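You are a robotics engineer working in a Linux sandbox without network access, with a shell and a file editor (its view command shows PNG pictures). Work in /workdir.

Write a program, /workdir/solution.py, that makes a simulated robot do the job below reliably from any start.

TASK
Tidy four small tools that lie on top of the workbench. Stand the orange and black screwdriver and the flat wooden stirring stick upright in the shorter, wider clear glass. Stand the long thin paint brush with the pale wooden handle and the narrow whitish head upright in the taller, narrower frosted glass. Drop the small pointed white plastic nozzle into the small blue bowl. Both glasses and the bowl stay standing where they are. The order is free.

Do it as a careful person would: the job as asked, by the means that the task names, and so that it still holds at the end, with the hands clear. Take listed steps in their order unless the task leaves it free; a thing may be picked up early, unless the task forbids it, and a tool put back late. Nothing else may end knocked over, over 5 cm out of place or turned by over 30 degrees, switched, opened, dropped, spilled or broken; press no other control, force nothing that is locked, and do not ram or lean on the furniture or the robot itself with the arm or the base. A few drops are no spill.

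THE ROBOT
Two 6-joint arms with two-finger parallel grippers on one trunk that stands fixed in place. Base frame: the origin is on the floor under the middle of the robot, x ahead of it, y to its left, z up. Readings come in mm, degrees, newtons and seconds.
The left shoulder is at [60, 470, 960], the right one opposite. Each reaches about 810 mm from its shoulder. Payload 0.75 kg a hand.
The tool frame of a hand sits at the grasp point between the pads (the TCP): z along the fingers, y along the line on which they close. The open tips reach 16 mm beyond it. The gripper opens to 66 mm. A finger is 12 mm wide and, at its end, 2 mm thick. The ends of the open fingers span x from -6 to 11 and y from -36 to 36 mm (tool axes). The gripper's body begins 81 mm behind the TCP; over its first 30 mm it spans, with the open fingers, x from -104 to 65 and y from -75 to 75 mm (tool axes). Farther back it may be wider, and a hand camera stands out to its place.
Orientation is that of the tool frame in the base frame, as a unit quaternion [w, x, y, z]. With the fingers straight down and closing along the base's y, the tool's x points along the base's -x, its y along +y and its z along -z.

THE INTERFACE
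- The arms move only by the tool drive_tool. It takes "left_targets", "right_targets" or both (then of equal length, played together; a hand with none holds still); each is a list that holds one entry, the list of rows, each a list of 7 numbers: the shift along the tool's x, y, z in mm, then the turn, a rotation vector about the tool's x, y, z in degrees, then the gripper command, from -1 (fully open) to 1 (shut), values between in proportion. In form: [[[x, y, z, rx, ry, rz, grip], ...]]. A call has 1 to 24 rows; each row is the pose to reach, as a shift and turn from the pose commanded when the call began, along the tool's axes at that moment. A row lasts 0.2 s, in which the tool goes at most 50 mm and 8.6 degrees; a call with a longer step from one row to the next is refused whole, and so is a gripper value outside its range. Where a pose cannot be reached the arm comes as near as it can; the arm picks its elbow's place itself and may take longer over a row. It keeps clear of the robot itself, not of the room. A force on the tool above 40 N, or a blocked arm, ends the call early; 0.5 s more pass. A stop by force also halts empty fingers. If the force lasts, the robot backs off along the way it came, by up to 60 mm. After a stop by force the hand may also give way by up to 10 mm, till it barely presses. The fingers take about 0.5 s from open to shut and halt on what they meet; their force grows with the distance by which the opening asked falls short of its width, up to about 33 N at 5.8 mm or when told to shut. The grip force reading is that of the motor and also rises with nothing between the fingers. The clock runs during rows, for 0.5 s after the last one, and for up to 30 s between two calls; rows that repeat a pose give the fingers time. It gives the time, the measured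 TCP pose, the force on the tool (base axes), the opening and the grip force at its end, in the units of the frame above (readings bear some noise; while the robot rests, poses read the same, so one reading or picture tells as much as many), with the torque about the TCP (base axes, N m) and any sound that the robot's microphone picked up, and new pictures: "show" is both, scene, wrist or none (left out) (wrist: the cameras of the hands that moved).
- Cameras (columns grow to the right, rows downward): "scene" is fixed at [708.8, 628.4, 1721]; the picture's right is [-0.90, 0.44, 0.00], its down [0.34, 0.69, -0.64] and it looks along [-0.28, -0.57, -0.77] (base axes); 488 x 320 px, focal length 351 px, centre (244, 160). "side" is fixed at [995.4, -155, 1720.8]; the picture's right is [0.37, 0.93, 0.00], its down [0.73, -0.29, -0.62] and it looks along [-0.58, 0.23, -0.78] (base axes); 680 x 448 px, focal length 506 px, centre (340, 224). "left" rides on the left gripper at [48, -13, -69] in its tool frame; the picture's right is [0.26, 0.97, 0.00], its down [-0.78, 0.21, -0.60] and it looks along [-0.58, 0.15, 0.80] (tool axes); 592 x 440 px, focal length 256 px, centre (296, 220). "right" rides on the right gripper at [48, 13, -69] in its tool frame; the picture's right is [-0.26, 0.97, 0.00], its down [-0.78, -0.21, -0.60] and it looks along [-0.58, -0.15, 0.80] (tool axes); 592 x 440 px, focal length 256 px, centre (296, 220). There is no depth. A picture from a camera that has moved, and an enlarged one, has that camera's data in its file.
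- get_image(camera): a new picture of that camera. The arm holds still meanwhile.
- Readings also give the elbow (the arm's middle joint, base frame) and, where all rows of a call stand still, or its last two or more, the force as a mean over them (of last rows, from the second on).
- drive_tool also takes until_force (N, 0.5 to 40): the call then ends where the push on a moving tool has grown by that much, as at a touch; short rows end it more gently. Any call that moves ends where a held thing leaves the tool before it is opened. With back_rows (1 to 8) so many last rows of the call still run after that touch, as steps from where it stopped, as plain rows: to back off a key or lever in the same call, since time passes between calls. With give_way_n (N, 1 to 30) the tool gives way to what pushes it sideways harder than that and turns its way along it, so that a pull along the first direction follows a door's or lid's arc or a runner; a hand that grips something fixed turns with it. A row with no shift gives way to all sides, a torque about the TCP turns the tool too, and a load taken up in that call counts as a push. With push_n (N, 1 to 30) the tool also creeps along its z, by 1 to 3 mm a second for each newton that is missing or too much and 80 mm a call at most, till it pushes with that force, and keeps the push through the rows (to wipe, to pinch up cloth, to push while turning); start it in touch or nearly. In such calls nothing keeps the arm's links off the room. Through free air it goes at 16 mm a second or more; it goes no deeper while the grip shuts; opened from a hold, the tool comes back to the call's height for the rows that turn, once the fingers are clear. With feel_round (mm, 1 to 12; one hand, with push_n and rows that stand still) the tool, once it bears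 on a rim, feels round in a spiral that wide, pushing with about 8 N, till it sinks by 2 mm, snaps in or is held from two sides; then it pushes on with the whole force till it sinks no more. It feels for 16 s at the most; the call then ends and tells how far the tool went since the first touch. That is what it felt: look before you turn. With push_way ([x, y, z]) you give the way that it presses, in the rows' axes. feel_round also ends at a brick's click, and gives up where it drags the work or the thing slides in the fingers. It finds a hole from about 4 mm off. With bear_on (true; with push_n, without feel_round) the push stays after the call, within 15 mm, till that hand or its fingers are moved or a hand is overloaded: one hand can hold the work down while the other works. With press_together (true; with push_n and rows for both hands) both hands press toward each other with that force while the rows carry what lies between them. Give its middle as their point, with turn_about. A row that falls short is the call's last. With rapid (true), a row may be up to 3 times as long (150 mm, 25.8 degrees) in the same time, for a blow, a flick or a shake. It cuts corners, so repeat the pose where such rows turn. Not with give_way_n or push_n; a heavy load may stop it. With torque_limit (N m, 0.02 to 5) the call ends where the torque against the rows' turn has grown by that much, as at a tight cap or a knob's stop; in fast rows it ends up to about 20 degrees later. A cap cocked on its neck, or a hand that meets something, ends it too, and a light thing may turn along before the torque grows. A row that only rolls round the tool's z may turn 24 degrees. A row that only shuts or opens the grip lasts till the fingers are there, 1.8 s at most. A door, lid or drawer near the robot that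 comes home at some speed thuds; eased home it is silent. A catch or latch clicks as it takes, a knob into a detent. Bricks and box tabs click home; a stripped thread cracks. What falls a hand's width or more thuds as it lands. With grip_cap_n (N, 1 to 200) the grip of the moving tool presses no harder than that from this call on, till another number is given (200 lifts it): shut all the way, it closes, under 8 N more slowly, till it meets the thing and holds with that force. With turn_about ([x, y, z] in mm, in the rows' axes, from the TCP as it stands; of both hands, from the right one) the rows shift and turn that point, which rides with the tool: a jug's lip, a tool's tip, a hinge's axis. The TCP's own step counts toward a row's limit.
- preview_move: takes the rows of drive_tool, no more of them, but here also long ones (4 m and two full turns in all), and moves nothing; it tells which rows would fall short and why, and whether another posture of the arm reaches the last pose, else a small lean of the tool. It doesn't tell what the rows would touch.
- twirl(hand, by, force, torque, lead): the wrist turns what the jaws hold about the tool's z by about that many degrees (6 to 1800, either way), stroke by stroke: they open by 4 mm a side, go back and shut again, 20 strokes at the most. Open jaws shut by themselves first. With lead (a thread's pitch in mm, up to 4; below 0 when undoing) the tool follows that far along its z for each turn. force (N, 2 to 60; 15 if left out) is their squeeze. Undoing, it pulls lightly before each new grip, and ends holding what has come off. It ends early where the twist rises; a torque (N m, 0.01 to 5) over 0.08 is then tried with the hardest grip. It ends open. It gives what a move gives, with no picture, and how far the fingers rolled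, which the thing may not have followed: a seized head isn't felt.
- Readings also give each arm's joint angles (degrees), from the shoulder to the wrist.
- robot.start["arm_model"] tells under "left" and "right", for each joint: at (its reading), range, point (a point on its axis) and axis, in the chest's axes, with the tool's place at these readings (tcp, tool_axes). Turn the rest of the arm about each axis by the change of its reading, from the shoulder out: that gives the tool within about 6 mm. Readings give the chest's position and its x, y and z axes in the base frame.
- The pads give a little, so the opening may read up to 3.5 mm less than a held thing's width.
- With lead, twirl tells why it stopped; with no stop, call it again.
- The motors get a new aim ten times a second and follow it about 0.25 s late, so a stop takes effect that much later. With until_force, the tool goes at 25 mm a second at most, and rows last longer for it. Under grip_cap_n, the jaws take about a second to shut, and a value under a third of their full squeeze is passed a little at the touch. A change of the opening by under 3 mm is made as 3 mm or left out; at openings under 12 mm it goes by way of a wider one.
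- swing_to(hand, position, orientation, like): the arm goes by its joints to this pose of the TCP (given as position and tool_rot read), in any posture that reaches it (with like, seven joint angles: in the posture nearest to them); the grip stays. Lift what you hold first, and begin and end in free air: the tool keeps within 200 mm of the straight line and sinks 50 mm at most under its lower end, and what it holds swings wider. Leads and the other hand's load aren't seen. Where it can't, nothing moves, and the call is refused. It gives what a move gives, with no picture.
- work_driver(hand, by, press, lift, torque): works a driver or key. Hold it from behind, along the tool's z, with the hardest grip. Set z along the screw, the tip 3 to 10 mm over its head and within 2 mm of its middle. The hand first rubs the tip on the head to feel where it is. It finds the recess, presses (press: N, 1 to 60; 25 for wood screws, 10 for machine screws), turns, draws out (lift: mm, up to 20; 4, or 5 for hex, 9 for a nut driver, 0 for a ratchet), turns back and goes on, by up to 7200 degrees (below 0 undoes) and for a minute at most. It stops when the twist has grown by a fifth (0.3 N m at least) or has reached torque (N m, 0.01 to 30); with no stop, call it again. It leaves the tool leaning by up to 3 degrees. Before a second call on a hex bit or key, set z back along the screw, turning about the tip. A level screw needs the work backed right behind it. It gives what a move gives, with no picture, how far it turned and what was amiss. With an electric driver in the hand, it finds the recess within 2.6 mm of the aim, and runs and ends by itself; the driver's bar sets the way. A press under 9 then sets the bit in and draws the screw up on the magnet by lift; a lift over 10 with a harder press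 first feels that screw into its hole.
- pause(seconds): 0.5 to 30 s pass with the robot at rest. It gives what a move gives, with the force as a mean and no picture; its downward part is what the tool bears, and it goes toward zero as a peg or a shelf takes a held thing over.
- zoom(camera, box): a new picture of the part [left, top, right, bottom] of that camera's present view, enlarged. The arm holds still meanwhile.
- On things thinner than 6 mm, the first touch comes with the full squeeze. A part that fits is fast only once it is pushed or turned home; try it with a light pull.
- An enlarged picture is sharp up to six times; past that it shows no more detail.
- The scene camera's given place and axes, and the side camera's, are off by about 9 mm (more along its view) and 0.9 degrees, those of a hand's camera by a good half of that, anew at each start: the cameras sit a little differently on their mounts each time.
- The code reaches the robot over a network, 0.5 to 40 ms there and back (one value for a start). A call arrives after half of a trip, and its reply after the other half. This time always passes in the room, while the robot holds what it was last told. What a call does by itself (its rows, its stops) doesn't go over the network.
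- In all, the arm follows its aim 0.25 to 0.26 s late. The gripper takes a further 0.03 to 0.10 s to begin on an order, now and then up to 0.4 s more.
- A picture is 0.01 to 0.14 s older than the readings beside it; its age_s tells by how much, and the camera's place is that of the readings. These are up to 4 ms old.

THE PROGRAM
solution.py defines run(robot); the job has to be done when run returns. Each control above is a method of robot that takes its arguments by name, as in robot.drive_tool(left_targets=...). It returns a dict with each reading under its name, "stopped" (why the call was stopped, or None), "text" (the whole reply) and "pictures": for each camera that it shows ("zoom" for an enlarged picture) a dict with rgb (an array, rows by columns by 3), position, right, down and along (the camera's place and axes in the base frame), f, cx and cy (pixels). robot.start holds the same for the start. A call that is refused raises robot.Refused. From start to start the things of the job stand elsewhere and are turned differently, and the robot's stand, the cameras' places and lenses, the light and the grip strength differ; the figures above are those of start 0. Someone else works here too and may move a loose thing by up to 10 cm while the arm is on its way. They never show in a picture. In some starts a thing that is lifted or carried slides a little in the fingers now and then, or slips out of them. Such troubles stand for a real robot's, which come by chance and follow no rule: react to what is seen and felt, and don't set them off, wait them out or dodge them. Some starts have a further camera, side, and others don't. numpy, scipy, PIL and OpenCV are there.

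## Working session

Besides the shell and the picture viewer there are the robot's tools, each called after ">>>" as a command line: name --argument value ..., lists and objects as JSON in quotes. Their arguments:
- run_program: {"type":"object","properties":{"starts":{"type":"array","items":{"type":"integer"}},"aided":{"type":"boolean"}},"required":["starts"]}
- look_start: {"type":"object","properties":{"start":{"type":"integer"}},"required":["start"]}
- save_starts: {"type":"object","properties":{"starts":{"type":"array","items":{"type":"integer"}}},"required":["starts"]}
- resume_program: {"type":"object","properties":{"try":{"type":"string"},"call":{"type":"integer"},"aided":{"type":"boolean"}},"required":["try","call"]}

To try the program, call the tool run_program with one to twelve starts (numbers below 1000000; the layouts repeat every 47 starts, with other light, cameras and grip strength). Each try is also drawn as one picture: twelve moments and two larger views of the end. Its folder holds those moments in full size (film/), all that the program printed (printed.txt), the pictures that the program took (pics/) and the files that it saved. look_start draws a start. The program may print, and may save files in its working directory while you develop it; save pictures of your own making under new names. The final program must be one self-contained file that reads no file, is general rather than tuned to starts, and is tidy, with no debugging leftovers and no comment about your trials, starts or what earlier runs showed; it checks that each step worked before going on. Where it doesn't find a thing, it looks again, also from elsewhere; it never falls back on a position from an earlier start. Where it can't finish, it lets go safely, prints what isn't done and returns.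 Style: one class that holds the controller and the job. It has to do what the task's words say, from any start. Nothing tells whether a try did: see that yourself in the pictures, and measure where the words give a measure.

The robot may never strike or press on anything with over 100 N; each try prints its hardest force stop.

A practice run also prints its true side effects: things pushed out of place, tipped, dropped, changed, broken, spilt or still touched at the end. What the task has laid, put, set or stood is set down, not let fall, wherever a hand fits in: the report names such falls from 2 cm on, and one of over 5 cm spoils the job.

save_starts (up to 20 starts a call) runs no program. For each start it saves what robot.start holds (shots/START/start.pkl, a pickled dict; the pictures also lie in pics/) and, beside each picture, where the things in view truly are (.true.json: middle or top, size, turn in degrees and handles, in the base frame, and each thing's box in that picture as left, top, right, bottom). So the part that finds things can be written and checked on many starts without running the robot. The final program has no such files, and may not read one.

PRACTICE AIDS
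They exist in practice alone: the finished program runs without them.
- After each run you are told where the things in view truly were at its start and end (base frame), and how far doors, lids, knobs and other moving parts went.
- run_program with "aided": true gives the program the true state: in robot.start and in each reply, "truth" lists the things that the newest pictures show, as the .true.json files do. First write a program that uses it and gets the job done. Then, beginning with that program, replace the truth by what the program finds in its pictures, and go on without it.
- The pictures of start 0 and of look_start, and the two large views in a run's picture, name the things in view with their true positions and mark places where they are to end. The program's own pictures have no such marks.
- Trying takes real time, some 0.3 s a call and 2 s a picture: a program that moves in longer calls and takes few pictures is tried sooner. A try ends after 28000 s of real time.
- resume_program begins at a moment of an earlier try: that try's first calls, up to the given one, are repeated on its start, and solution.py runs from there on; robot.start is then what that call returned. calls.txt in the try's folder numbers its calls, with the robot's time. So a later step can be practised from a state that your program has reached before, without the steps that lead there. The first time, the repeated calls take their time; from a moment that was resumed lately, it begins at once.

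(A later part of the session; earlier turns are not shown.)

```bash
cd /workdir/dev; sed -n 278,428p src/50_control.py
```

```text
        """Those of the views in which no tool that has been put away stands right before this one."""
        axis = placed(self.things[name], np.outer(np.linspace(0, SHAPES[name].length, 12), UP))
        for other in self.delivered - {name}:
            views = [view for view in views if hidden_share(view.frame[:3, 3], axis, self.skin_of(other), 5) < 0.75]
        return views

    def find_inside(self, name, views, least_quality):
        """Whether a tool is seen in its glass or bowl."""
        shape, home, frame = SHAPES[name], self.things[HOMES[name]], self.things[name]
        views = self.unblocked(name, views)

        def worth(fit):  # a place outside must fit clearly better
            return merit(fit) * (1 + is_inside(name, fit.frame, home))

        fit = refine(views, shape, frame, (2, 2, 6 * shape.flat, 3, 3, 2))
        if fit.quality < GOOD[name] and name != "nozzle":
            fit = max(fit, search_around(views, shape, frame, (7, 7, 20 * shape.flat, 8, 8, 3), 60), key=worth)
        if fit.quality < GOOD[name] - 0.05 or not is_inside(name, fit.frame, home):
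            fit = max(fit, search_inside(views, name, home), key=worth)
        if fit.quality < least_quality or not is_inside(name, fit.frame, home):
            return False
        self.things[name] = fit.frame
        return True

    def find_on_bench(self, name, views):
        """Whether a thing is seen where it was, or else near there, or else anywhere on the bench."""
        if name in self.things and name not in self.handled:
            fit = self.fit_in_place(name, views)
            if fit.quality > EXPECTED[name] + 0.1 * (name in HOMES) and max(gap(fit.frame, self.things[name])) < 5:
                self.things[name] = fit.frame
                return True
        areas = [self.area] + [WORK_AREA] * (name != "stick")  # the bench's edge would pass for a stick
        if name in self.things:
            near = middle_of(name, self.things[name])[:2, None] + [-200, 200]
            areas.insert(0, np.clip(near, self.area[:, :1], self.area[:, 1:]))
        for area in areas:
            for fit in search(views, name, self.height, area):
                if certainty(views, SHAPES[name], fit) > CERTAIN[name] and not self.is_other_thing(name, fit, views):
                    self.things[name] = fit.frame
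                    return True
        return False

    def find(self, name, views):
        """Looks for a thing in these views, first where it was left, and notes where it is."""
        self.found.discard(name)
        self.done.discard(name)
        may_be_inside = name in self.handled and HOMES[name] in self.found
        delivered = may_be_inside and name in self.delivered
        if not (delivered and self.find_inside(name, views, INSIDE[name]) or self.find_on_bench(name, views)
                or may_be_inside and not delivered and self.find_inside(name, views, INSIDE[name] + 0.07)):
            return False
        self.found.add(name)
        if name in HOMES and HOMES[name] in self.found and is_inside(name, self.things[name], self.things[HOMES[name]]):
            self.done.add(name)
        return True

    def overview(self):
        """Views of the whole bench from the fixed cameras and from both hands."""
        self.park()
        views = self.fixed_views(self.area_points())
        for hand in HANDS:
            self.watch(hand, ring(np.array([*SURVEY[hand][1], self.height + 40]), 100), least_distance=380)
            views += self.aligned_views(hand)
        return views

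    def take_stock(self):
        """Finds every thing anew; for what is missed, the hands look again from elsewhere."""
        first, unknown = self.map is None, set(STOCK) - set(self.things)
        views = self.survey() if first else self.overview()
        self.found = set()
        missing = [name for name in STOCK if not self.find(name, views)]
        likely = [HOMES[name] if name in self.handled else name for name in missing] + missing
        spots = [self.things[name][:2, 3] for name in likely if name in self.things] + SURVEY["left"] + SURVEY["right"]
        for spot in spots[:8]:
            if not missing:
                break
            print("looking again for", ", ".join(missing))
            for hand in HANDS:
                with suppress(Setback):
                    self.watch(hand, ring(np.array([*spot, self.height + 30]), 40))
                    views = views + self.aligned_views(hand)
            missing = [name for name in missing if not self.find(name, views)]
        if first:
            known = np.concatenate([np.zeros((1, 3))] + [self.skin_of(name) for name in self.things])
            self.clutter = clutter(views, self.height, self.area, known)
        else:
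            for name in unknown & self.found:  # it has passed for clutter so far
                self.clutter = self.clutter[cKDTree(self.skin_of(name)[:, :2]).query(self.clutter[:, :2])[0] > 12]
        self.park()

    def has_moved(self, name, views):
        """Fits a thing near where it was; True if that place shows and the thing is no longer just there."""
        frame, fit = self.things[name], self.fit_in_place(name, views)
        if SHAPES[name].glass and 0.2 < fit.quality < EXPECTED[name] and gap(frame, fit.frame)[0] < 2:
            return False
        if fit.quality < EXPECTED[name] + 0.07 * (name in HOMES):
            return fit.seen > 0.7
        self.things[name] = fit.frame
        return max(gap(frame, fit.frame)) > 10

    def held(self, hand):
        """The frame of what a hand holds."""
        arm = self.arms[hand]
        return self.tool(hand) @ arm.error @ arm.load.frame

    def tool_for(self, hand, frames, load=None):
        """The tool poses, as they would read, that bring what a hand holds to these frames."""
        arm = self.arms[hand]
        return frames @ np.linalg.inv(arm.error @ (load or arm.load).frame)

    def refit_load(self, hand, views):
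        """Measures how a thing lies in the hand; False if it has slid far there or does not show clearly."""
        arm = self.arms[hand]
        load, tool = arm.load, self.tool(hand) @ arm.error
        fit = fit_held(views, load.name, tool, load.frame, 0 if any(view.name == hand for view in views) else 15)
        distance, angle = gap(self.held(hand), fit.frame)
        if fit.quality < HELD:
            return load.name == "nozzle" or (fit.quality > 0.28 and distance < 6 and angle < 3)
        load.frame = squared(np.linalg.inv(tool) @ fit.frame)
        arm.error = np.linalg.inv(self.tool(hand)) @ fit.frame @ np.linalg.inv(load.frame)
        return distance < 35 and angle < 10

    # ------------------------------------------------------------ planning

    def rests_of(self, name):
        """Frames in which a tool may be let go in its glass or bowl, and what each costs."""
        home = shifted(np.eye(4), self.things[HOMES[name]][:3, 3])
        sharing = {other: np.linalg.inv(home) @ self.things[other] for other in self.inside(HOMES[name])}
        frames, cost = rests(name, self.random, sharing)
        tops = placed(frames, UP[None] * SHAPES[name].length)[:, 0, :2] + home[:2, 3]
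        for other in set(self.things) - self.done - {name, HOMES[name], "bowl", "nozzle"}:
            cost += (50 / (cKDTree(self.skin_of(other)[:, :2]).query(tops)[0] + 30)) ** 2
        return home @ frames, cost

    def inside(self, home):
        return [name for name in self.done if HOMES[name] == home]

    def placing(self, hand, load, rooms, rests):
        """The cost of the best of these rests for what a hand holds, and that rest."""
        arm, name, opening = self.arms[hand], load.name, load.opening
        tools = self.tool_for(hand, rests[0], load)
        left = np.argsort(rests[1] + strain(arm, inverse(arm, tools)))[:600]
        frames, tools = rests[0][left], tools[left]
        above = self.tool_for(hand, raised(name, frames), load)
        cost = rests[1][left] + awkwardness(rooms[0], arm, tools, opening)
        for room, poses, carried in ((rooms[0], above, load), (rooms[0], (tools + above) / 2, None),
                                     (rooms[1], (tools + above) / 2, load), (rooms[0], leaving(name, tools), None)):
            left = np.isfinite(cost)
            cost[left] += 0.5 * awkwardness(room, arm, poses[left], opening, carried, wanted=12)
        left = np.argsort(cost)[:40]
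        frames, cost, q = frames[left], cost[left], np.nan_to_num(inverse(arm, above[left]))
```

```bash
cd /workdir/dev; cat src/40_planning.py; grep -n "has_moved nozzle\|plan nozzle\|PICK\|moved" ../runs/023_start1182/dev.log | grep -v "glass\|bowl" | cut -c1-200 | sed -n 1,50p
```

```text
# ---------------------------------------------------------------- where a hand may go

HOVER = 90.0  # a hand's distance before it goes for a thing, and after it lets go
SLIDE_HEIGHT = 10.0  # at which a thing is drawn aside, if it cannot be lifted straight
# Kinds of grips: the opening, places along the thing (the best first), the hand's slants toward its top, rolls
# about it, and an extra cost for those that are meant for tight spots alone.
GRIPS = {
    "nozzle": [(40, (11,), (0, -15, 15, -30, 30, -45, 45), (0, -10, 10, -20, 20)),
               (28, (22, 32), (0, -15, 15, -30, 30, -45, 45), (0, -15, 15, -30, 30), 12)],
    "stick": [(48, (175, 155, 195, 220, 245, 140), (10, 0, 20, 30, 40, -15, -30), (0,)),
              (42, (268, 256, 235, 210), (30, 20, 40, 50), (0,), 12)],
    "screwdriver": [(28, (121, 133), (20, 10, 0, 30, 40, -10, -20), (0, -10, 10, -20, 20)),
                    (56, (90, 60, 35), (0, 15, -15, -30), (0, -10, 10, -20, 20))],
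    "brush": [(44, (142, 136, 150, 165, 185, 240), (20, 10, 0, 30, 40), (0, -15, 15, -30, 30)),
              (52, (112, 90), (0, 15, 30, -15, -30), (0, -15, 15, -30, 30))],
}
PRESS = {"stick": 3.0, "nozzle": 1.0}  # how far beyond the touch of the bench the fingertips are sent
DETOUR = 25.0  # the cost of laying a tool down elsewhere to grip it anew
SQUEEZE = {"nozzle": 14}  # newtons, for what must not be gripped hard
LEANS = {  # ranges of a thing's lean in its glass (degrees) and of its foot's shift the same way
    "screwdriver": ((1, 4), (5, 7)), "stick": ((-2, 9), (0, 20)), "brush": ((3, 5), (-4, -2))}


def hand_balls(opening):
    """Centres and radii of balls that cover the gripper, in the tool frame."""
    finger = [(0, 1, 10, 6), (0, 4, -1, 9), (-6, 8, -17, 10), (6, 8, -17, 10), (-12, 12, -38, 13), (13, 12, -38, 14),
              (-12, 12, -60, 15), (13, 12, -60, 16)]
    return np.array([(x, side * (opening / 2 + y), z, r) for x, y, z, r in finger for side in (1, -1)]
                    + [(0, y, -89, 25) for y in (-56, -28, 0, 28, 56)]
                    + [(45, 0, -82, 28), (-50, 0, -108, 24), (-86, 0, -118, 38), (-10, 0, -122, 34),
                       (0, 0, -162, 36), (0, 0, -200, 42)])


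def arm_balls(arm, q, opening, load=None):
    """Centres (..., n, 3) and radii of balls that cover an arm and what it holds; the fingertips come first."""
    tool, elbow, wrist = forward(arm, q)
    hand, steps = hand_balls(opening), np.linspace(0.2, 1, 5)[:, None]
    centres = [placed(tool @ arm.error, hand[:, :3]), wrist[..., None, :] + steps * (elbow - wrist)[..., None, :],
               arm.shoulder + steps * (elbow - arm.shoulder)[..., None, :]]
    radii = [hand[:, 3], np.full(10, 45.0)]
    if load:
        shape = SHAPES[load.name]
        along = np.linspace(shape.radii[0], shape.length - shape.radii[-1], int(shape.length / 15))
        centres.append(placed(tool @ arm.error @ load.frame, along[:, None] * UP))
        radii.append(np.interp(along, shape.heights, shape.radii))
    return np.concatenate(centres, -2), np.concatenate(radii)


def clearance(room, centres, radii):
    """The least distance from balls to the things, the other arm and (but for the fingertips) the bench."""
    to_things = np.minimum(room.things.query(centres, distance_upper_bound=110)[0], 110)
    to_arm = np.minimum(room.arm.query(centres, distance_upper_bound=160)[0], 160) - 45
    to_bench = centres[..., 2] - room.height + 40 * (np.arange(len(radii)) < 8)
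    return (np.min([to_things, to_arm, to_bench], 0) - radii).min(-1)


def strain(arm, q):
    """A cost that grows near the joints' limits and with a straight elbow, whose friction reads as a large force."""
    spare = joint_room(arm, q)
    return np.where(spare > 1, (6 / np.maximum(spare, 1)) ** 2 + (np.maximum(56 - q[..., 2], 0) / 10) ** 2, np.inf)


def awkwardness(room, arm, tools, opening, load=None, wanted=8.0):
    """A cost for each tool pose (as it would read) that grows near joint limits and obstacles."""
    q = inverse(arm, tools)
    cost = strain(arm, q)
    reached = np.isfinite(cost)
    if reached.any():
        free = clearance(room, *arm_balls(arm, q[reached], opening, load))
        cost[reached] += np.where(free > 1, (wanted / np.maximum(free, 1)) ** 2, np.inf)
    return cost


def hidden_share(eyes, points, centres, radii):
    """The share of the sight lines from eyes (..., 3) to points that balls (..., n, 3) cut."""
    sight = (points - eyes[..., None, :])[..., None, :]
    to_ball = (centres - eyes[..., None, :])[..., None, :, :]
    share = np.clip((to_ball * sight).sum(-1) / (sight * sight).sum(-1), 0, 1)[..., None]
    return (norm(to_ball - share * sight) < radii).any(-1).mean(-1)


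def route(room, arm, goal, opening, load, random):
    """Joint waypoints that bow around obstacles to a goal, and the least clearance on the way."""
    steps = np.linspace(0, 1, 31)[:, None]
    direct, bows = arm.aim + steps * (goal - arm.aim), np.sin(np.pi * steps * [1, 2, 3])
    scale = np.outer([1, 0.5, 0.25], [12, 16, 16, 20, 20, 25])
    mean, scatter, best = np.zeros((3, 6)), scale, (np.inf, direct, -np.inf)
    for attempt in range(12):
        bends = np.concatenate([mean[None], mean + scatter * random.standard_normal((70, 3, 6))])
        paths = direct + bows @ bends
        free = clearance(room, *arm_balls(arm, paths, opening, load))
        spare = np.minimum(joint_room(arm, paths), 8)
        spare -= np.minimum(spare[:, :1], spare[:, -1:])
        cost = (np.square(np.maximum(45 - free, 0) / 10).mean(1) + np.square(np.maximum(12 - free.min(1), 0)) / 10
                + np.square(np.minimum(spare, 0)).sum(1) / 10 + np.square(bends / scale).sum((1, 2)) / 100)
        order = np.argsort(cost)
        if cost[order[0]] < best[0]:
            best = cost[order[0]], paths[order[0]], free[order[0], 1:].min() - min(free[order[0], 0], 0)
        if best[0] < 0.05 or (attempt >= 5 and best[2] > 15):
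            break
        mean, scatter = bends[order[:8]].mean(0), 0.4 * scatter + 0.6 * bends[order[:8]].std(0)
    return best[1][1:], best[2]


def fingertips(opening):
    return np.array([(x, y, TIP_REACH) for x in (-6, 6) for y in (-opening / 2, opening / 2)])


def grips(name, frame, height, opening, places, slants, rolls, extra=0):
    """Tool poses in a lying thing's frame that pinch it, and what each costs."""
    place, slant, roll, side = (a.ravel() for a in np.meshgrid(places, slants, rolls, (1, -1)))
    fingers = -heading(roll) * np.cos(np.radians(slant))[:, None] - UP * np.sin(np.radians(slant))[:, None]
    grip = pose(axes(fingers, side[:, None] * UP), place[:, None] * UP)
    sunk = height + (name != "stick") - placed(frame @ grip, fingertips(opening))[..., 2].min(1)
    back = np.maximum(sunk / -(frame @ grip)[:, 2, 2], 0)
    grip, body = backed(grip, back), hand_balls(opening)[16:]
    cost = extra + ((place - GRIPS[name][0][1][0]) / 60) ** 2 + ((slant - slants[0]) / 40) ** 2 + (roll / 30) ** 2
    if name != "nozzle":  # the hand's camera had better look toward the foot
        cost += 1.0 * (side < 0)
    if name != "stick":
        cost += (np.maximum(back - 10, 0) / 2) ** 2
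    touching = cKDTree(skin(SHAPES[name])).query(placed(grip, body[:, :3]))[0] < body[:, 3]
    return grip, np.where(touching.any(1), np.inf, cost)


def lifting(room, arm, tool, load):
    """The cost of lifting a gripped thing, and the shift by which it is first drawn out from under an overhang."""
    slides = np.vstack([np.zeros(3)] + [distance * heading(np.arange(0.0, 360, 45)) for distance in (20, 45)])
    upward = shifted(backed(tool, [45, HOVER]), slides[:, None])
    cost = 0.3 * awkwardness(room, arm, upward, load.opening, load).mean(1)
    low, benchless = backed(tool, SLIDE_HEIGHT), Record(things=room.things, arm=room.arm, height=0)
    cost[1:] += 1 + norm(slides[1:]) / 20 + awkwardness(benchless, arm, shifted(low, slides[1:]), load.opening, load)
    cost[1:] += 0.3 * awkwardness(benchless, arm, shifted(low, slides[1:] / 2), load.opening)
    return cost.min(), slides[np.argmin(cost)]


def beside(name, frame, points):
    """How far points lie outside a round thing's side."""
    local = placed(np.linalg.inv(frame), points)
    return norm(local[..., :2]) - np.interp(local[..., 2], SHAPES[name].heights, SHAPES[name].radii)


def rests(name, random, sharing):
    """Frames, relative to its glass or bowl, in which a thing may be let go, and what each costs.

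    sharing gives the frames of the tools that are in there already."""
    shape, home, count = SHAPES[name], HOMES[name], 15000 if name == "nozzle" else 5000
    way, spin = heading(random.uniform(0, 360, count)), random.normal(size=(count, 3))
    if name == "nozzle":
        slope, over = random.uniform(-1.5, 1.5, count), random.uniform(9, 24, count)
        axis, aside = unit(way + np.outer(slope, UP)), random.normal(0, 9, (count, 3)) * [1, 1, 0]
        lowest = np.minimum(-shape.radii[0], shape.length * axis[:, 2] - shape.radii[-1])
        frames = pose(axes(axis, spin), aside - 22 * axis * [1, 1, 0] + np.outer(FLOORS[home] + over - lowest, UP))
        return frames, (slope / 1.2) ** 2 + (over / 18) ** 2 + (norm(aside) / 25) ** 2
    lean, shift = (random.uniform(*limits, (count, 1)) for limits in LEANS[name])
    across = way * random.choice([-1, 1], (count, 1)) + 0.25 * spin if shape.flat else spin
    frames = pose(axes(UP + way * np.tan(np.radians(lean)), across), UP * (FLOORS[home] + 1) + way * shift)
    cost = np.zeros(count)
    if name == "screwdriver":  # it leaves the robot's side of the glass to the stick
        cost += 1 - way[:, 0]
    if shape.flat:
        edges = placed(frames, np.array([(x, y, z) for x in (-2.5, 2.5) for y in (-12, 0, 12) for z in (0, 40, 80)]))
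        cost += (np.maximum(beside(home, np.eye(4), edges).max(1) + WALL + 7, 0) / 3.5) ** 2
        for other, frame in sharing.items():
            cost += np.square(np.maximum(7 - beside(other, frame, edges), 0) / 5).reshape(count, -1, 3).max(1).mean(1)
    best = np.argsort(cost)[:600 if shape.flat else 2000]
    return frames[best], cost[best]


def raised(name, frames, share=1.0):
    """A thing's frames on the way from its rest (share 0) to where it is clear above its glass or bowl (1)."""
    rise = share * (SHAPES[HOMES[name]].length - FLOORS[HOMES[name]] + 38)
    return shifted(frames, rise * (UP if name == "nozzle" else frames[..., :3, 2]))


def leaving(name, tools):
    """Where a hand goes when it has let go: up out of the bowl, or back from an upright thing."""
    return raised(name, tools) if name == "nozzle" else backed(tools, HOVER)


def is_inside(name, frame, home):
    """Whether a tool lies in the bowl, or stands upright on the floor of its glass."""
    if name == "nozzle":
        middle = middle_of(name, frame) - home[:3, 3]
        return norm(middle[:2]) < 45 and middle[2] < 40
    foot = frame[:3, 3] - home[:3, 3]
    return norm(foot[:2]) < 30 and foot[2] < FLOORS[HOMES[name]] + 20 and frame[2, 2] > 0.8
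19:[29 t20 c26] plan nozzle ('right', np.float64(13.8), 'at', array([14.9,  4. , 40.9]), 'z', [-0.84, -0.22, -0.5], 'x', [0.5, 0.1, -0.9], False, array([0., 0., 0.]))
21:[29 t20 c28] PICK screwdriver
25:[37 t51 c28]   has_moved brush False 1 q0.57/s2.0 [ 0. -0. -0.] 3
26:[37 t51 c29]   has_moved stick False 2 q0.78/s2.3 [-1.  -0.4 -0.2] 3
28:[37 t51 c29]   has_moved screwdriver False 3 q0.71/s2.1 [-0.  -0.1  0.2] 3
31:[41 t54 c29]   has_moved screwdriver False 4 q0.70/s1.9 [-0.2  0.3 -0.4] 3
85:[110 t112 c36] plan nozzle ('right', np.float64(14.2), 'at', array([15.,  4., 41.]), 'z', [-0.84, -0.22, -0.5], 'x', [0.5, 0.1, -0.9], False, array([0., 0., 0.]))
87:[110 t112 c37] PICK stick
91:[119 t120 c37]   has_moved stick False 12 q0.76/s2.3 [-0.6 -0.  -0. ] 3
93:[119 t120 c37]   has_moved nozzle False 13 q0.86/s3.4 [-1.9  0.4 -0.3] 3
96:[123 t122 c38]   has_moved stick False 14 q0.71/s2.3 [ 0.4 -0.7 -0.1] 3
150:[214 t199 c48] plan nozzle ('right', np.float64(16.3), 'at', array([15.5,  4.1, 41.2]), 'z', [-0.84, -0.22, -0.5], 'x', [0.5, 0.1, -0.9], False, array([0., 0., 0.]))
152:[214 t199 c54] PICK brush
156:[219 t210 c55]   has_moved brush False 23 q0.66/s2.6 [-0.4  0.9 -0.2] 3
160:[223 t212 c56]   has_moved brush False 24 q0.61/s2.4 [0.2 1.4 0.7] 3
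214:[299 t279 c67] plan nozzle ('right', np.float64(15.9), 'at', array([15.4,  4.1, 41.2]), 'z', [-0.84, -0.22, -0.5], 'x', [0.5, 0.1, -0.9], False, array([0., 0., 0.]))
215:[299 t279 c67] PICK nozzle
219:[304 t283 c68]   has_moved nozzle True 34 q0.48/s3.3 [ 3.1 -0.4 -0.4] 3
220:[304 t283 c68] >>> the nozzle has been moved
236:[326 t303 c71] plan nozzle ('right', np.float64(14.5), 'at', array([15.1,  4. , 41. ]), 'z', [-0.84, -0.22, -0.5], 'x', [0.5, 0.1, -0.9], False, array([0., 0., 0.]))
237:[326 t303 c71] PICK nozzle
241:[331 t307 c72]   has_moved nozzle True 38 q0.44/s3.2 [ 0.2 -0.4  0.1] 3
242:[331 t307 c72] >>> the nozzle has been moved
258:[353 t328 c77] plan nozzle ('right', np.float64(14.4), 'at', array([15.1,  4. , 41. ]), 'z', [-0.84, -0.22, -0.5], 'x', [0.5, 0.1, -0.9], False, array([0., 0., 0.]))
259:[353 t328 c77] PICK nozzle
263:[358 t332 c77]   has_moved nozzle True 42 q0.47/s3.3 [ 2.4  0.2 -0.3] 3
264:[358 t332 c77] >>> the nozzle has been moved
280:[380 t353 c81] plan nozzle ('right', np.float64(14.7), 'at', array([15.1,  4.1, 41. ]), 'z', [-0.84, -0.22, -0.5], 'x', [0.5, 0.1, -0.9], False, array([0., 0., 0.]))
281:[380 t353 c81] PICK nozzle
285:[385 t357 c81]   has_moved nozzle True 46 q0.47/s3.0 [-0.5 -0.8 -0.2] 3
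286:[385 t357 c81] >>> the nozzle has been moved
302:[407 t376 c85] plan nozzle ('right', np.float64(15.2), 'at', array([15.2,  4.1, 41.1]), 'z', [-0.84, -0.22, -0.5], 'x', [0.5, 0.1, -0.9], False, array([0., 0., 0.]))
303:[407 t376 c85] PICK nozzle
307:[412 t380 c86]   has_moved nozzle True 50 q0.47/s3.0 [-0.6 -0.8 -0.1] 3
308:[412 t380 c86] >>> the nozzle has been moved
324:[434 t400 c89] plan nozzle ('right', np.float64(15.3), 'at', array([15.3,  4.1, 41.1]), 'z', [-0.84, -0.22, -0.5], 'x', [0.5, 0.1, -0.9], False, array([0., 0., 0.]))
325:[434 t400 c89] PICK nozzle
329:[439 t404 c90]   has_moved nozzle True 54 q0.45/s3.1 [ 0.2 -0.1 -0.2] 3
330:[439 t404 c90] >>> the nozzle has been moved
346:[461 t424 c94] plan nozzle ('right', np.float64(15.7), 'at', array([15.3,  4.1, 41.2]), 'z', [-0.84, -0.22, -0.5], 'x', [0.5, 0.1, -0.9], False, array([0., 0., 0.]))
347:[461 t424 c94] PICK nozzle
351:[466 t428 c94]   has_moved nozzle True 58 q0.46/s3.0 [-1.3 -0.4 -0.3] 3
352:[466 t428 c94] >>> the nozzle has been moved
368:[488 t448 c98] plan nozzle ('right', np.float64(15.7), 'at', array([15.3,  4.1, 41.2]), 'z', [-0.84, -0.22, -0.5], 'x', [0.5, 0.1, -0.9], False, array([0., 0., 0.]))
369:[488 t448 c98] PICK nozzle
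373:[494 t452 c98]   has_moved nozzle True 62 q0.48/s3.1 [ 0.4 -0.3 -0.1] 3
374:[494 t452 c98] >>> the nozzle has been moved
390:[516 t473 c103] plan nozzle ('right', np.float64(15.7), 'at', array([15.3,  4.1, 41.2]), 'z', [-0.84, -0.22, -0.5], 'x', [0.5, 0.1, -0.9], False, array([0., 0., 0.]))
391:[516 t473 c103] PICK nozzle
395:[521 t477 c103]   has_moved nozzle True 66 q0.47/s3.0 [-0.9 -0.4 -0.2] 3
```

View /workdir/runs/023_start1182/v034_moved_nozzl.jpg

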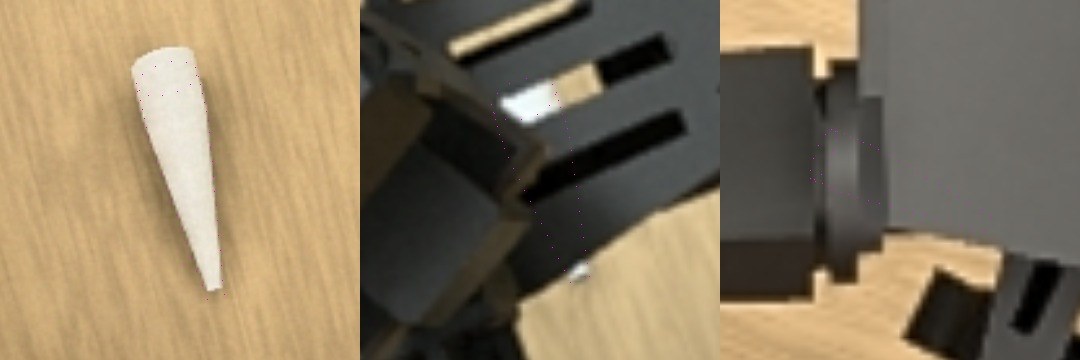

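```bash
cd /workdir; sed -n 212,222p runs/023_start1182/dev.log | cut -c1-220; echo; grep -n "PICK\|>>>\|plan\|grip \|load" runs/023_start1192/dev.log | cut -c1-210 | head -60; cat runs/023_start1192/printed.txt | tail -20; grep -n "TIGHT" -A12 dev/devtail.py | head -50
```

```text
[298 t276 c67]   travel right [ 250. -470. 1200.] q [ -0.  -25.2  86.7   0.  118.4  -0. ] free 65
[299 t279 c67]   travel left [ 250.  470. 1200.] q [  0.  -25.2  86.7   0.  118.4   0. ] free 65
[299 t279 c67] plan nozzle ('right', np.float64(15.9), 'at', array([15.4,  4.1, 41.2]), 'z', [-0.84, -0.22, -0.5], 'x', [0.5, 0.1, -0.9], False, array([0., 0., 0.]))
[299 t279 c67] PICK nozzle
[300 t283 c67]   travel right [ 411.7 -172.   973.3] q [ 28.7  36.1  60.1  28.7 105.5  27.4] free 54
[301 t283 c67]   settle right 0 [1.  0.1 0.4] [1.  0.1 0.4] 0.9 F [-17.4 -10.2  -1.2] trim [0. 0. 0. 0. 0. 0.]
[302 t283 c68]   align right True err [-2.2 -0.2  0.6] [ 1.2  1.9 -3.6]
[304 t283 c68]   has_moved nozzle True 34 q0.48/s3.3 [ 3.1 -0.4 -0.4] 3
[304 t283 c68] >>> the nozzle has been moved
[305 t285 c68]   grip right 80.9 -> 65.9 0.1 tcp [ 413.7 -170.7  977.8]
[307 t289 c68]   travel right [ 250. -470. 1200.] q [ -0.  -25.2  86.7   0.  118.4  -0. ] free 61

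19:[26 t22 c26] plan nozzle ('right', np.float64(13.3), 'at', array([14.4, -3.9, 40.6]), 'z', [-0.84, 0.22, -0.5], 'x', [0.5, -0.1, -0.9], False, array([0., 0., 0.]))
20:[26 t22 c28] plan screwdriver ('left', np.float64(5.4), 'at', array([ 11.3,   4.1, 118.9]), 'z', [-0.93, -0.34, 0.17], 'x', [-0.2, -0.1, -1.0], False, array([0., 0., 0.]))
21:[26 t22 c28] PICK screwdriver
33:[43 t62 c29]   grip left 28 -> 27.9 0.0 tcp [474.6  56.8 936.7]
35:[45 t65 c29]   grip left 0 -> 5.1 30.6 tcp [487.6  53.7 903.9]
37:[49 t68 c30]   load True 5 eic q 0.64 d [-0. -0. -1.] [ 0. -0.  0.] foot [-142.  174.  100.] err [-1.  1. -4.] w5.1
47:[63 t80 c31]   load True 6 ici q 0.68 d [ 4. -4. -1.] [ 1. -2. -0.] foot [  5.   5. 137.] err [ 1. -3.  0.] w5.1
52:[68 t82 c32]   load True 7 ici q 0.66 d [-0. -1.  0.] [-1. -0. -0.] foot [  8.  -1. 111.] err [ 2. -2.  1.] w5.1
57:[74 t85 c32]   load True 8 ici q 0.64 d [ 0. -1.  0.] [ 0. -0.  0.] foot [ 7.  1. 77.] err [ 2. -3.  1.] w5.1
62:[81 t89 c33]   load True 9 ici q 0.64 d [-0. -1.  1.] [ 0.  0. -0.] foot [ 5.  1. 30.] err [ 2. -2.  2.] w5.1
64:[84 t94 c33]   grip left 28 -> 27.9 0.0 tcp [ 573.4   10.  1015. ]
66:[88 t105 c33]   grip left 66.0 -> 66.0 0.0 tcp [ 247.4  478.7 1200.6]
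81:[105 t121 c36] plan nozzle ('right', np.float64(12.2), 'at', array([14.2, -3.8, 40.5]), 'z', [-0.84, 0.22, -0.5], 'x', [-0.5, 0.1, 0.9], False, array([0., 0., 0.]))
82:[105 t121 c36] plan stick ('right', np.float64(2.4), 'at', array([ 14.7,   0. , 180.3]), 'z', [-0.94, -0.0, -0.34], 'x', [-0.3, 0.0, 0.9], False, array([0., 0., 0.]))
83:[105 t121 c36] PICK stick
94:[116 t132 c38]   grip right 48 -> 47.9 0.2 tcp [467.7 -56.3 929.3]
96:[118 t135 c38]   grip right 0 -> 22.8 30.6 tcp [482.2 -58.9 898.1]
98:[122 t137 c38]   load True 14 iic q 0.60 d [ 1. -0.  3.] [-0. -0.  0.] foot [ 50. -66.  84.] err [-0.  1.  1.] w22.8
108:[139 t154 c40]   load True 15 iice q 0.58 d [-0. -1. -2.] [-1.  0. -1.] foot [-19.  -7. 140.] err [-1.  0. -0.] w22.8
113:[147 t157 c41]   load True 16 iice q 0.60 d [-0. -1. -0.] [-0. -0.  0.] foot [-23.  -9. 110.] err [-0.  1. -1.] w22.8
118:[155 t160 c42]   load True 17 iice q 0.61 d [-0. -1. -2.] [-0.  0. -0.] foot [-20.  -6.  74.] err [-1.  1. -3.] w22.8
123:[161 t163 c43]   load True 18 iice q 0.61 d [-1.  0. -1.] [-0.  0.  0.] foot [-16.  -5.  30.] err [-1.  1. -2.] w22.8
125:[163 t167 c43]   grip right 48 -> 47.9 0.0 tcp [ 535.3  -10.8 1075.9]
127:[167 t177 c43]   grip right 66.0 -> 66.0 0.2 tcp [ 241.8 -476.3 1199.4]
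142:[184 t193 c46] plan nozzle ('right', np.float64(16.0), 'at', array([15., -4., 41.]), 'z', [-0.84, 0.22, -0.5], 'x', [-0.5, 0.1, 0.9], False, array([0., 0., 0.]))
143:[184 t193 c49] plan brush ('left', np.float64(0.5), 'at', array([  0.,   0., 142.]), 'z', [-0.94, -0.0, -0.34], 'x', [-0.3, 0.0, 0.9], False, array([0., 0., 0.]))
144:[184 t193 c49] PICK brush
153:[195 t205 c50]   grip left 44 -> 43.9 0.1 tcp [457.  311.6 957. ]
155:[199 t210 c50]   grip left 0 -> 15.6 30.8 tcp [456.2 309.7 924.4]
157:[203 t212 c50]   load True 23 eic q 0.54 d [ 1.  2. -1.] [ 1. -1.  0.] foot [-163.  -25.   93.] err [-1. -1. -1.] w15.6
167:[221 t226 c54]   load True 24 eici q 0.48 0.48 d [-14.   3.   1.] [1. 7. 0.] foot [ 11.   9. 158.] err [-2. -1.  0.] w15.0
172:[231 t231 c55]   load True 25 eici q 0.51 d [-2.  2. -1.] [ 0.  0. -0.] foot [ -3.   6. 155.] err [-1. -1.  0.] w15.0
177:[240 t234 c56]   load True 26 eici q 0.52 d [ 1.  1. -0.] [ 0. -0. -0.] foot [ -5.   4. 122.] err [-1. -0.  1.] w15.0
182:[248 t238 c58]   load True 27 eici q 0.47 0.47 d [-1.  2. -0.] [ 1.  0. -0.] foot [-0. -0. 81.] err [-1. -1.  1.] w15.0
187:[254 t242 c62]   load True 28 eici q 0.43 0.43 d [-1.  2. -1.] [ 0.  0. -0.] foot [ 2. -1. 27.] err [-1. -1.  0.] w15.0
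189:[256 t249 c62]   grip left 44 -> 43.9 0.0 tcp [ 609.4  212.1 1034.8]
191:[259 t259 c62]   grip left 66.0 -> 66.0 0.2 tcp [ 250.4  471.4 1199.9]
206:[276 t276 c66] plan nozzle ('right', np.float64(16.8), 'at', array([15.2, -4.1, 41.1]), 'z', [-0.84, 0.22, -0.5], 'x', [0.5, -0.1, -0.9], False, array([0., 0., 0.]))
207:[276 t276 c66] PICK nozzle
216:[289 t288 c67]   grip right 28 -> 27.9 0.1 tcp [ 515.1 -211.6  927.6]
218:[291 t292 c67]   grip right 0 -> 4.4 16.4 tcp [ 531.4 -225.9  899. ]
220:[295 t294 c67]   load True 34 iic q 0.61 d [  0.  -1. -10.] [ 0. -0.  0.] foot [-166.  -49.   76.] err [-1.  3. -2.] w4.4
225:[301 t303 c68] >>> the right hand was stopped: stopped in row 14 (right hand): the held thing left the tool; the commanded pose is now the measured one
226:[302 t304 c68]   grip right 28 -> 27.9 0.0 tcp [ 603.9 -231.3 1223.7]
228:[305 t311 c68]   grip right 66.0 -> 66.0 0.1 tcp [ 246.2 -475.8 1203.4]
241:[320 t321 c75] >>> looking again for nozzle
247:[324 t331 c79] >>> looking again for nozzle
253:[328 t340 c85] >>> looking again for nozzle
259:[332 t352 c91] >>> looking again for nozzle
265:[336 t362 c99] >>> looking again for nozzle
271:[340 t372 c108] >>> looking again for nozzle
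277:[344 t386 c118] >>> looking again for nozzle
283:[348 t400 c131] >>> looking again for nozzle
302:[368 t440 c149] >>> looking again for nozzle
308:[372 t450 c153] >>> looking again for nozzle
314:[376 t458 c158] >>> looking again for nozzle
320:[380 t469 c165] >>> looking again for nozzle
326:[384 t480 c172] >>> looking again for nozzle
332:[388 t490 c181] >>> looking again for nozzle
338:[392 t504 c191] >>> looking again for nozzle
looking again for nozzle
looking again for nozzle
looking again for nozzle
looking again for nozzle
looking again for nozzle
looking again for nozzle
looking again for nozzle
looking again for nozzle
looking again for nozzle
looking again for nozzle
looking again for nozzle
looking again for nozzle
looking again for nozzle
looking again for nozzle
looking again for nozzle
looking again for nozzle
not done: the nozzle
the screwdriver is in the clear glass
the stick is in the clear glass
the brush is in the frosted glass
9:    NOSIDE=False; FAKE=False; TIGHT=False; kept=set()
10-def say(*a): print(f'[{Dev.calls} t{Dev.t:.0f} c{time.process_time():.0f}]',*a,file=Dev.log,flush=True)
11-_print=print
12-def print(*a,**k):
13-    if 'file' not in k: say('>>>',*a)
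14-    _print(*a,**k)
15-class Spy:
16-    def __init__(s,r):
17-        s.r=r; s.start=dict(r.start); s.Refused=r.Refused; s.note(r.start)
18-        if Dev.NOSIDE: s.start['pictures']={k:v for k,v in s.start['pictures'].items() if k!='side'}
19-    def note(s,o):
20-        for t in o.get('truth') or []: Dev.truth[t['name']]=t
21-        Dev.t=o.get('t',Dev.t)
--
116:    if Dev.TIGHT: GRIPS['nozzle']=[(28,(32,),(30,45),(-30,30,-15,15),-3)]; GRIPS['stick'][1]=(42,(268,),(50,40),(0,),-12)
117-    try: Tidier(Spy(robot)).run()
118-    except BaseException: say(traceback.format_exc()); raise
119-    finally: say('END')
```

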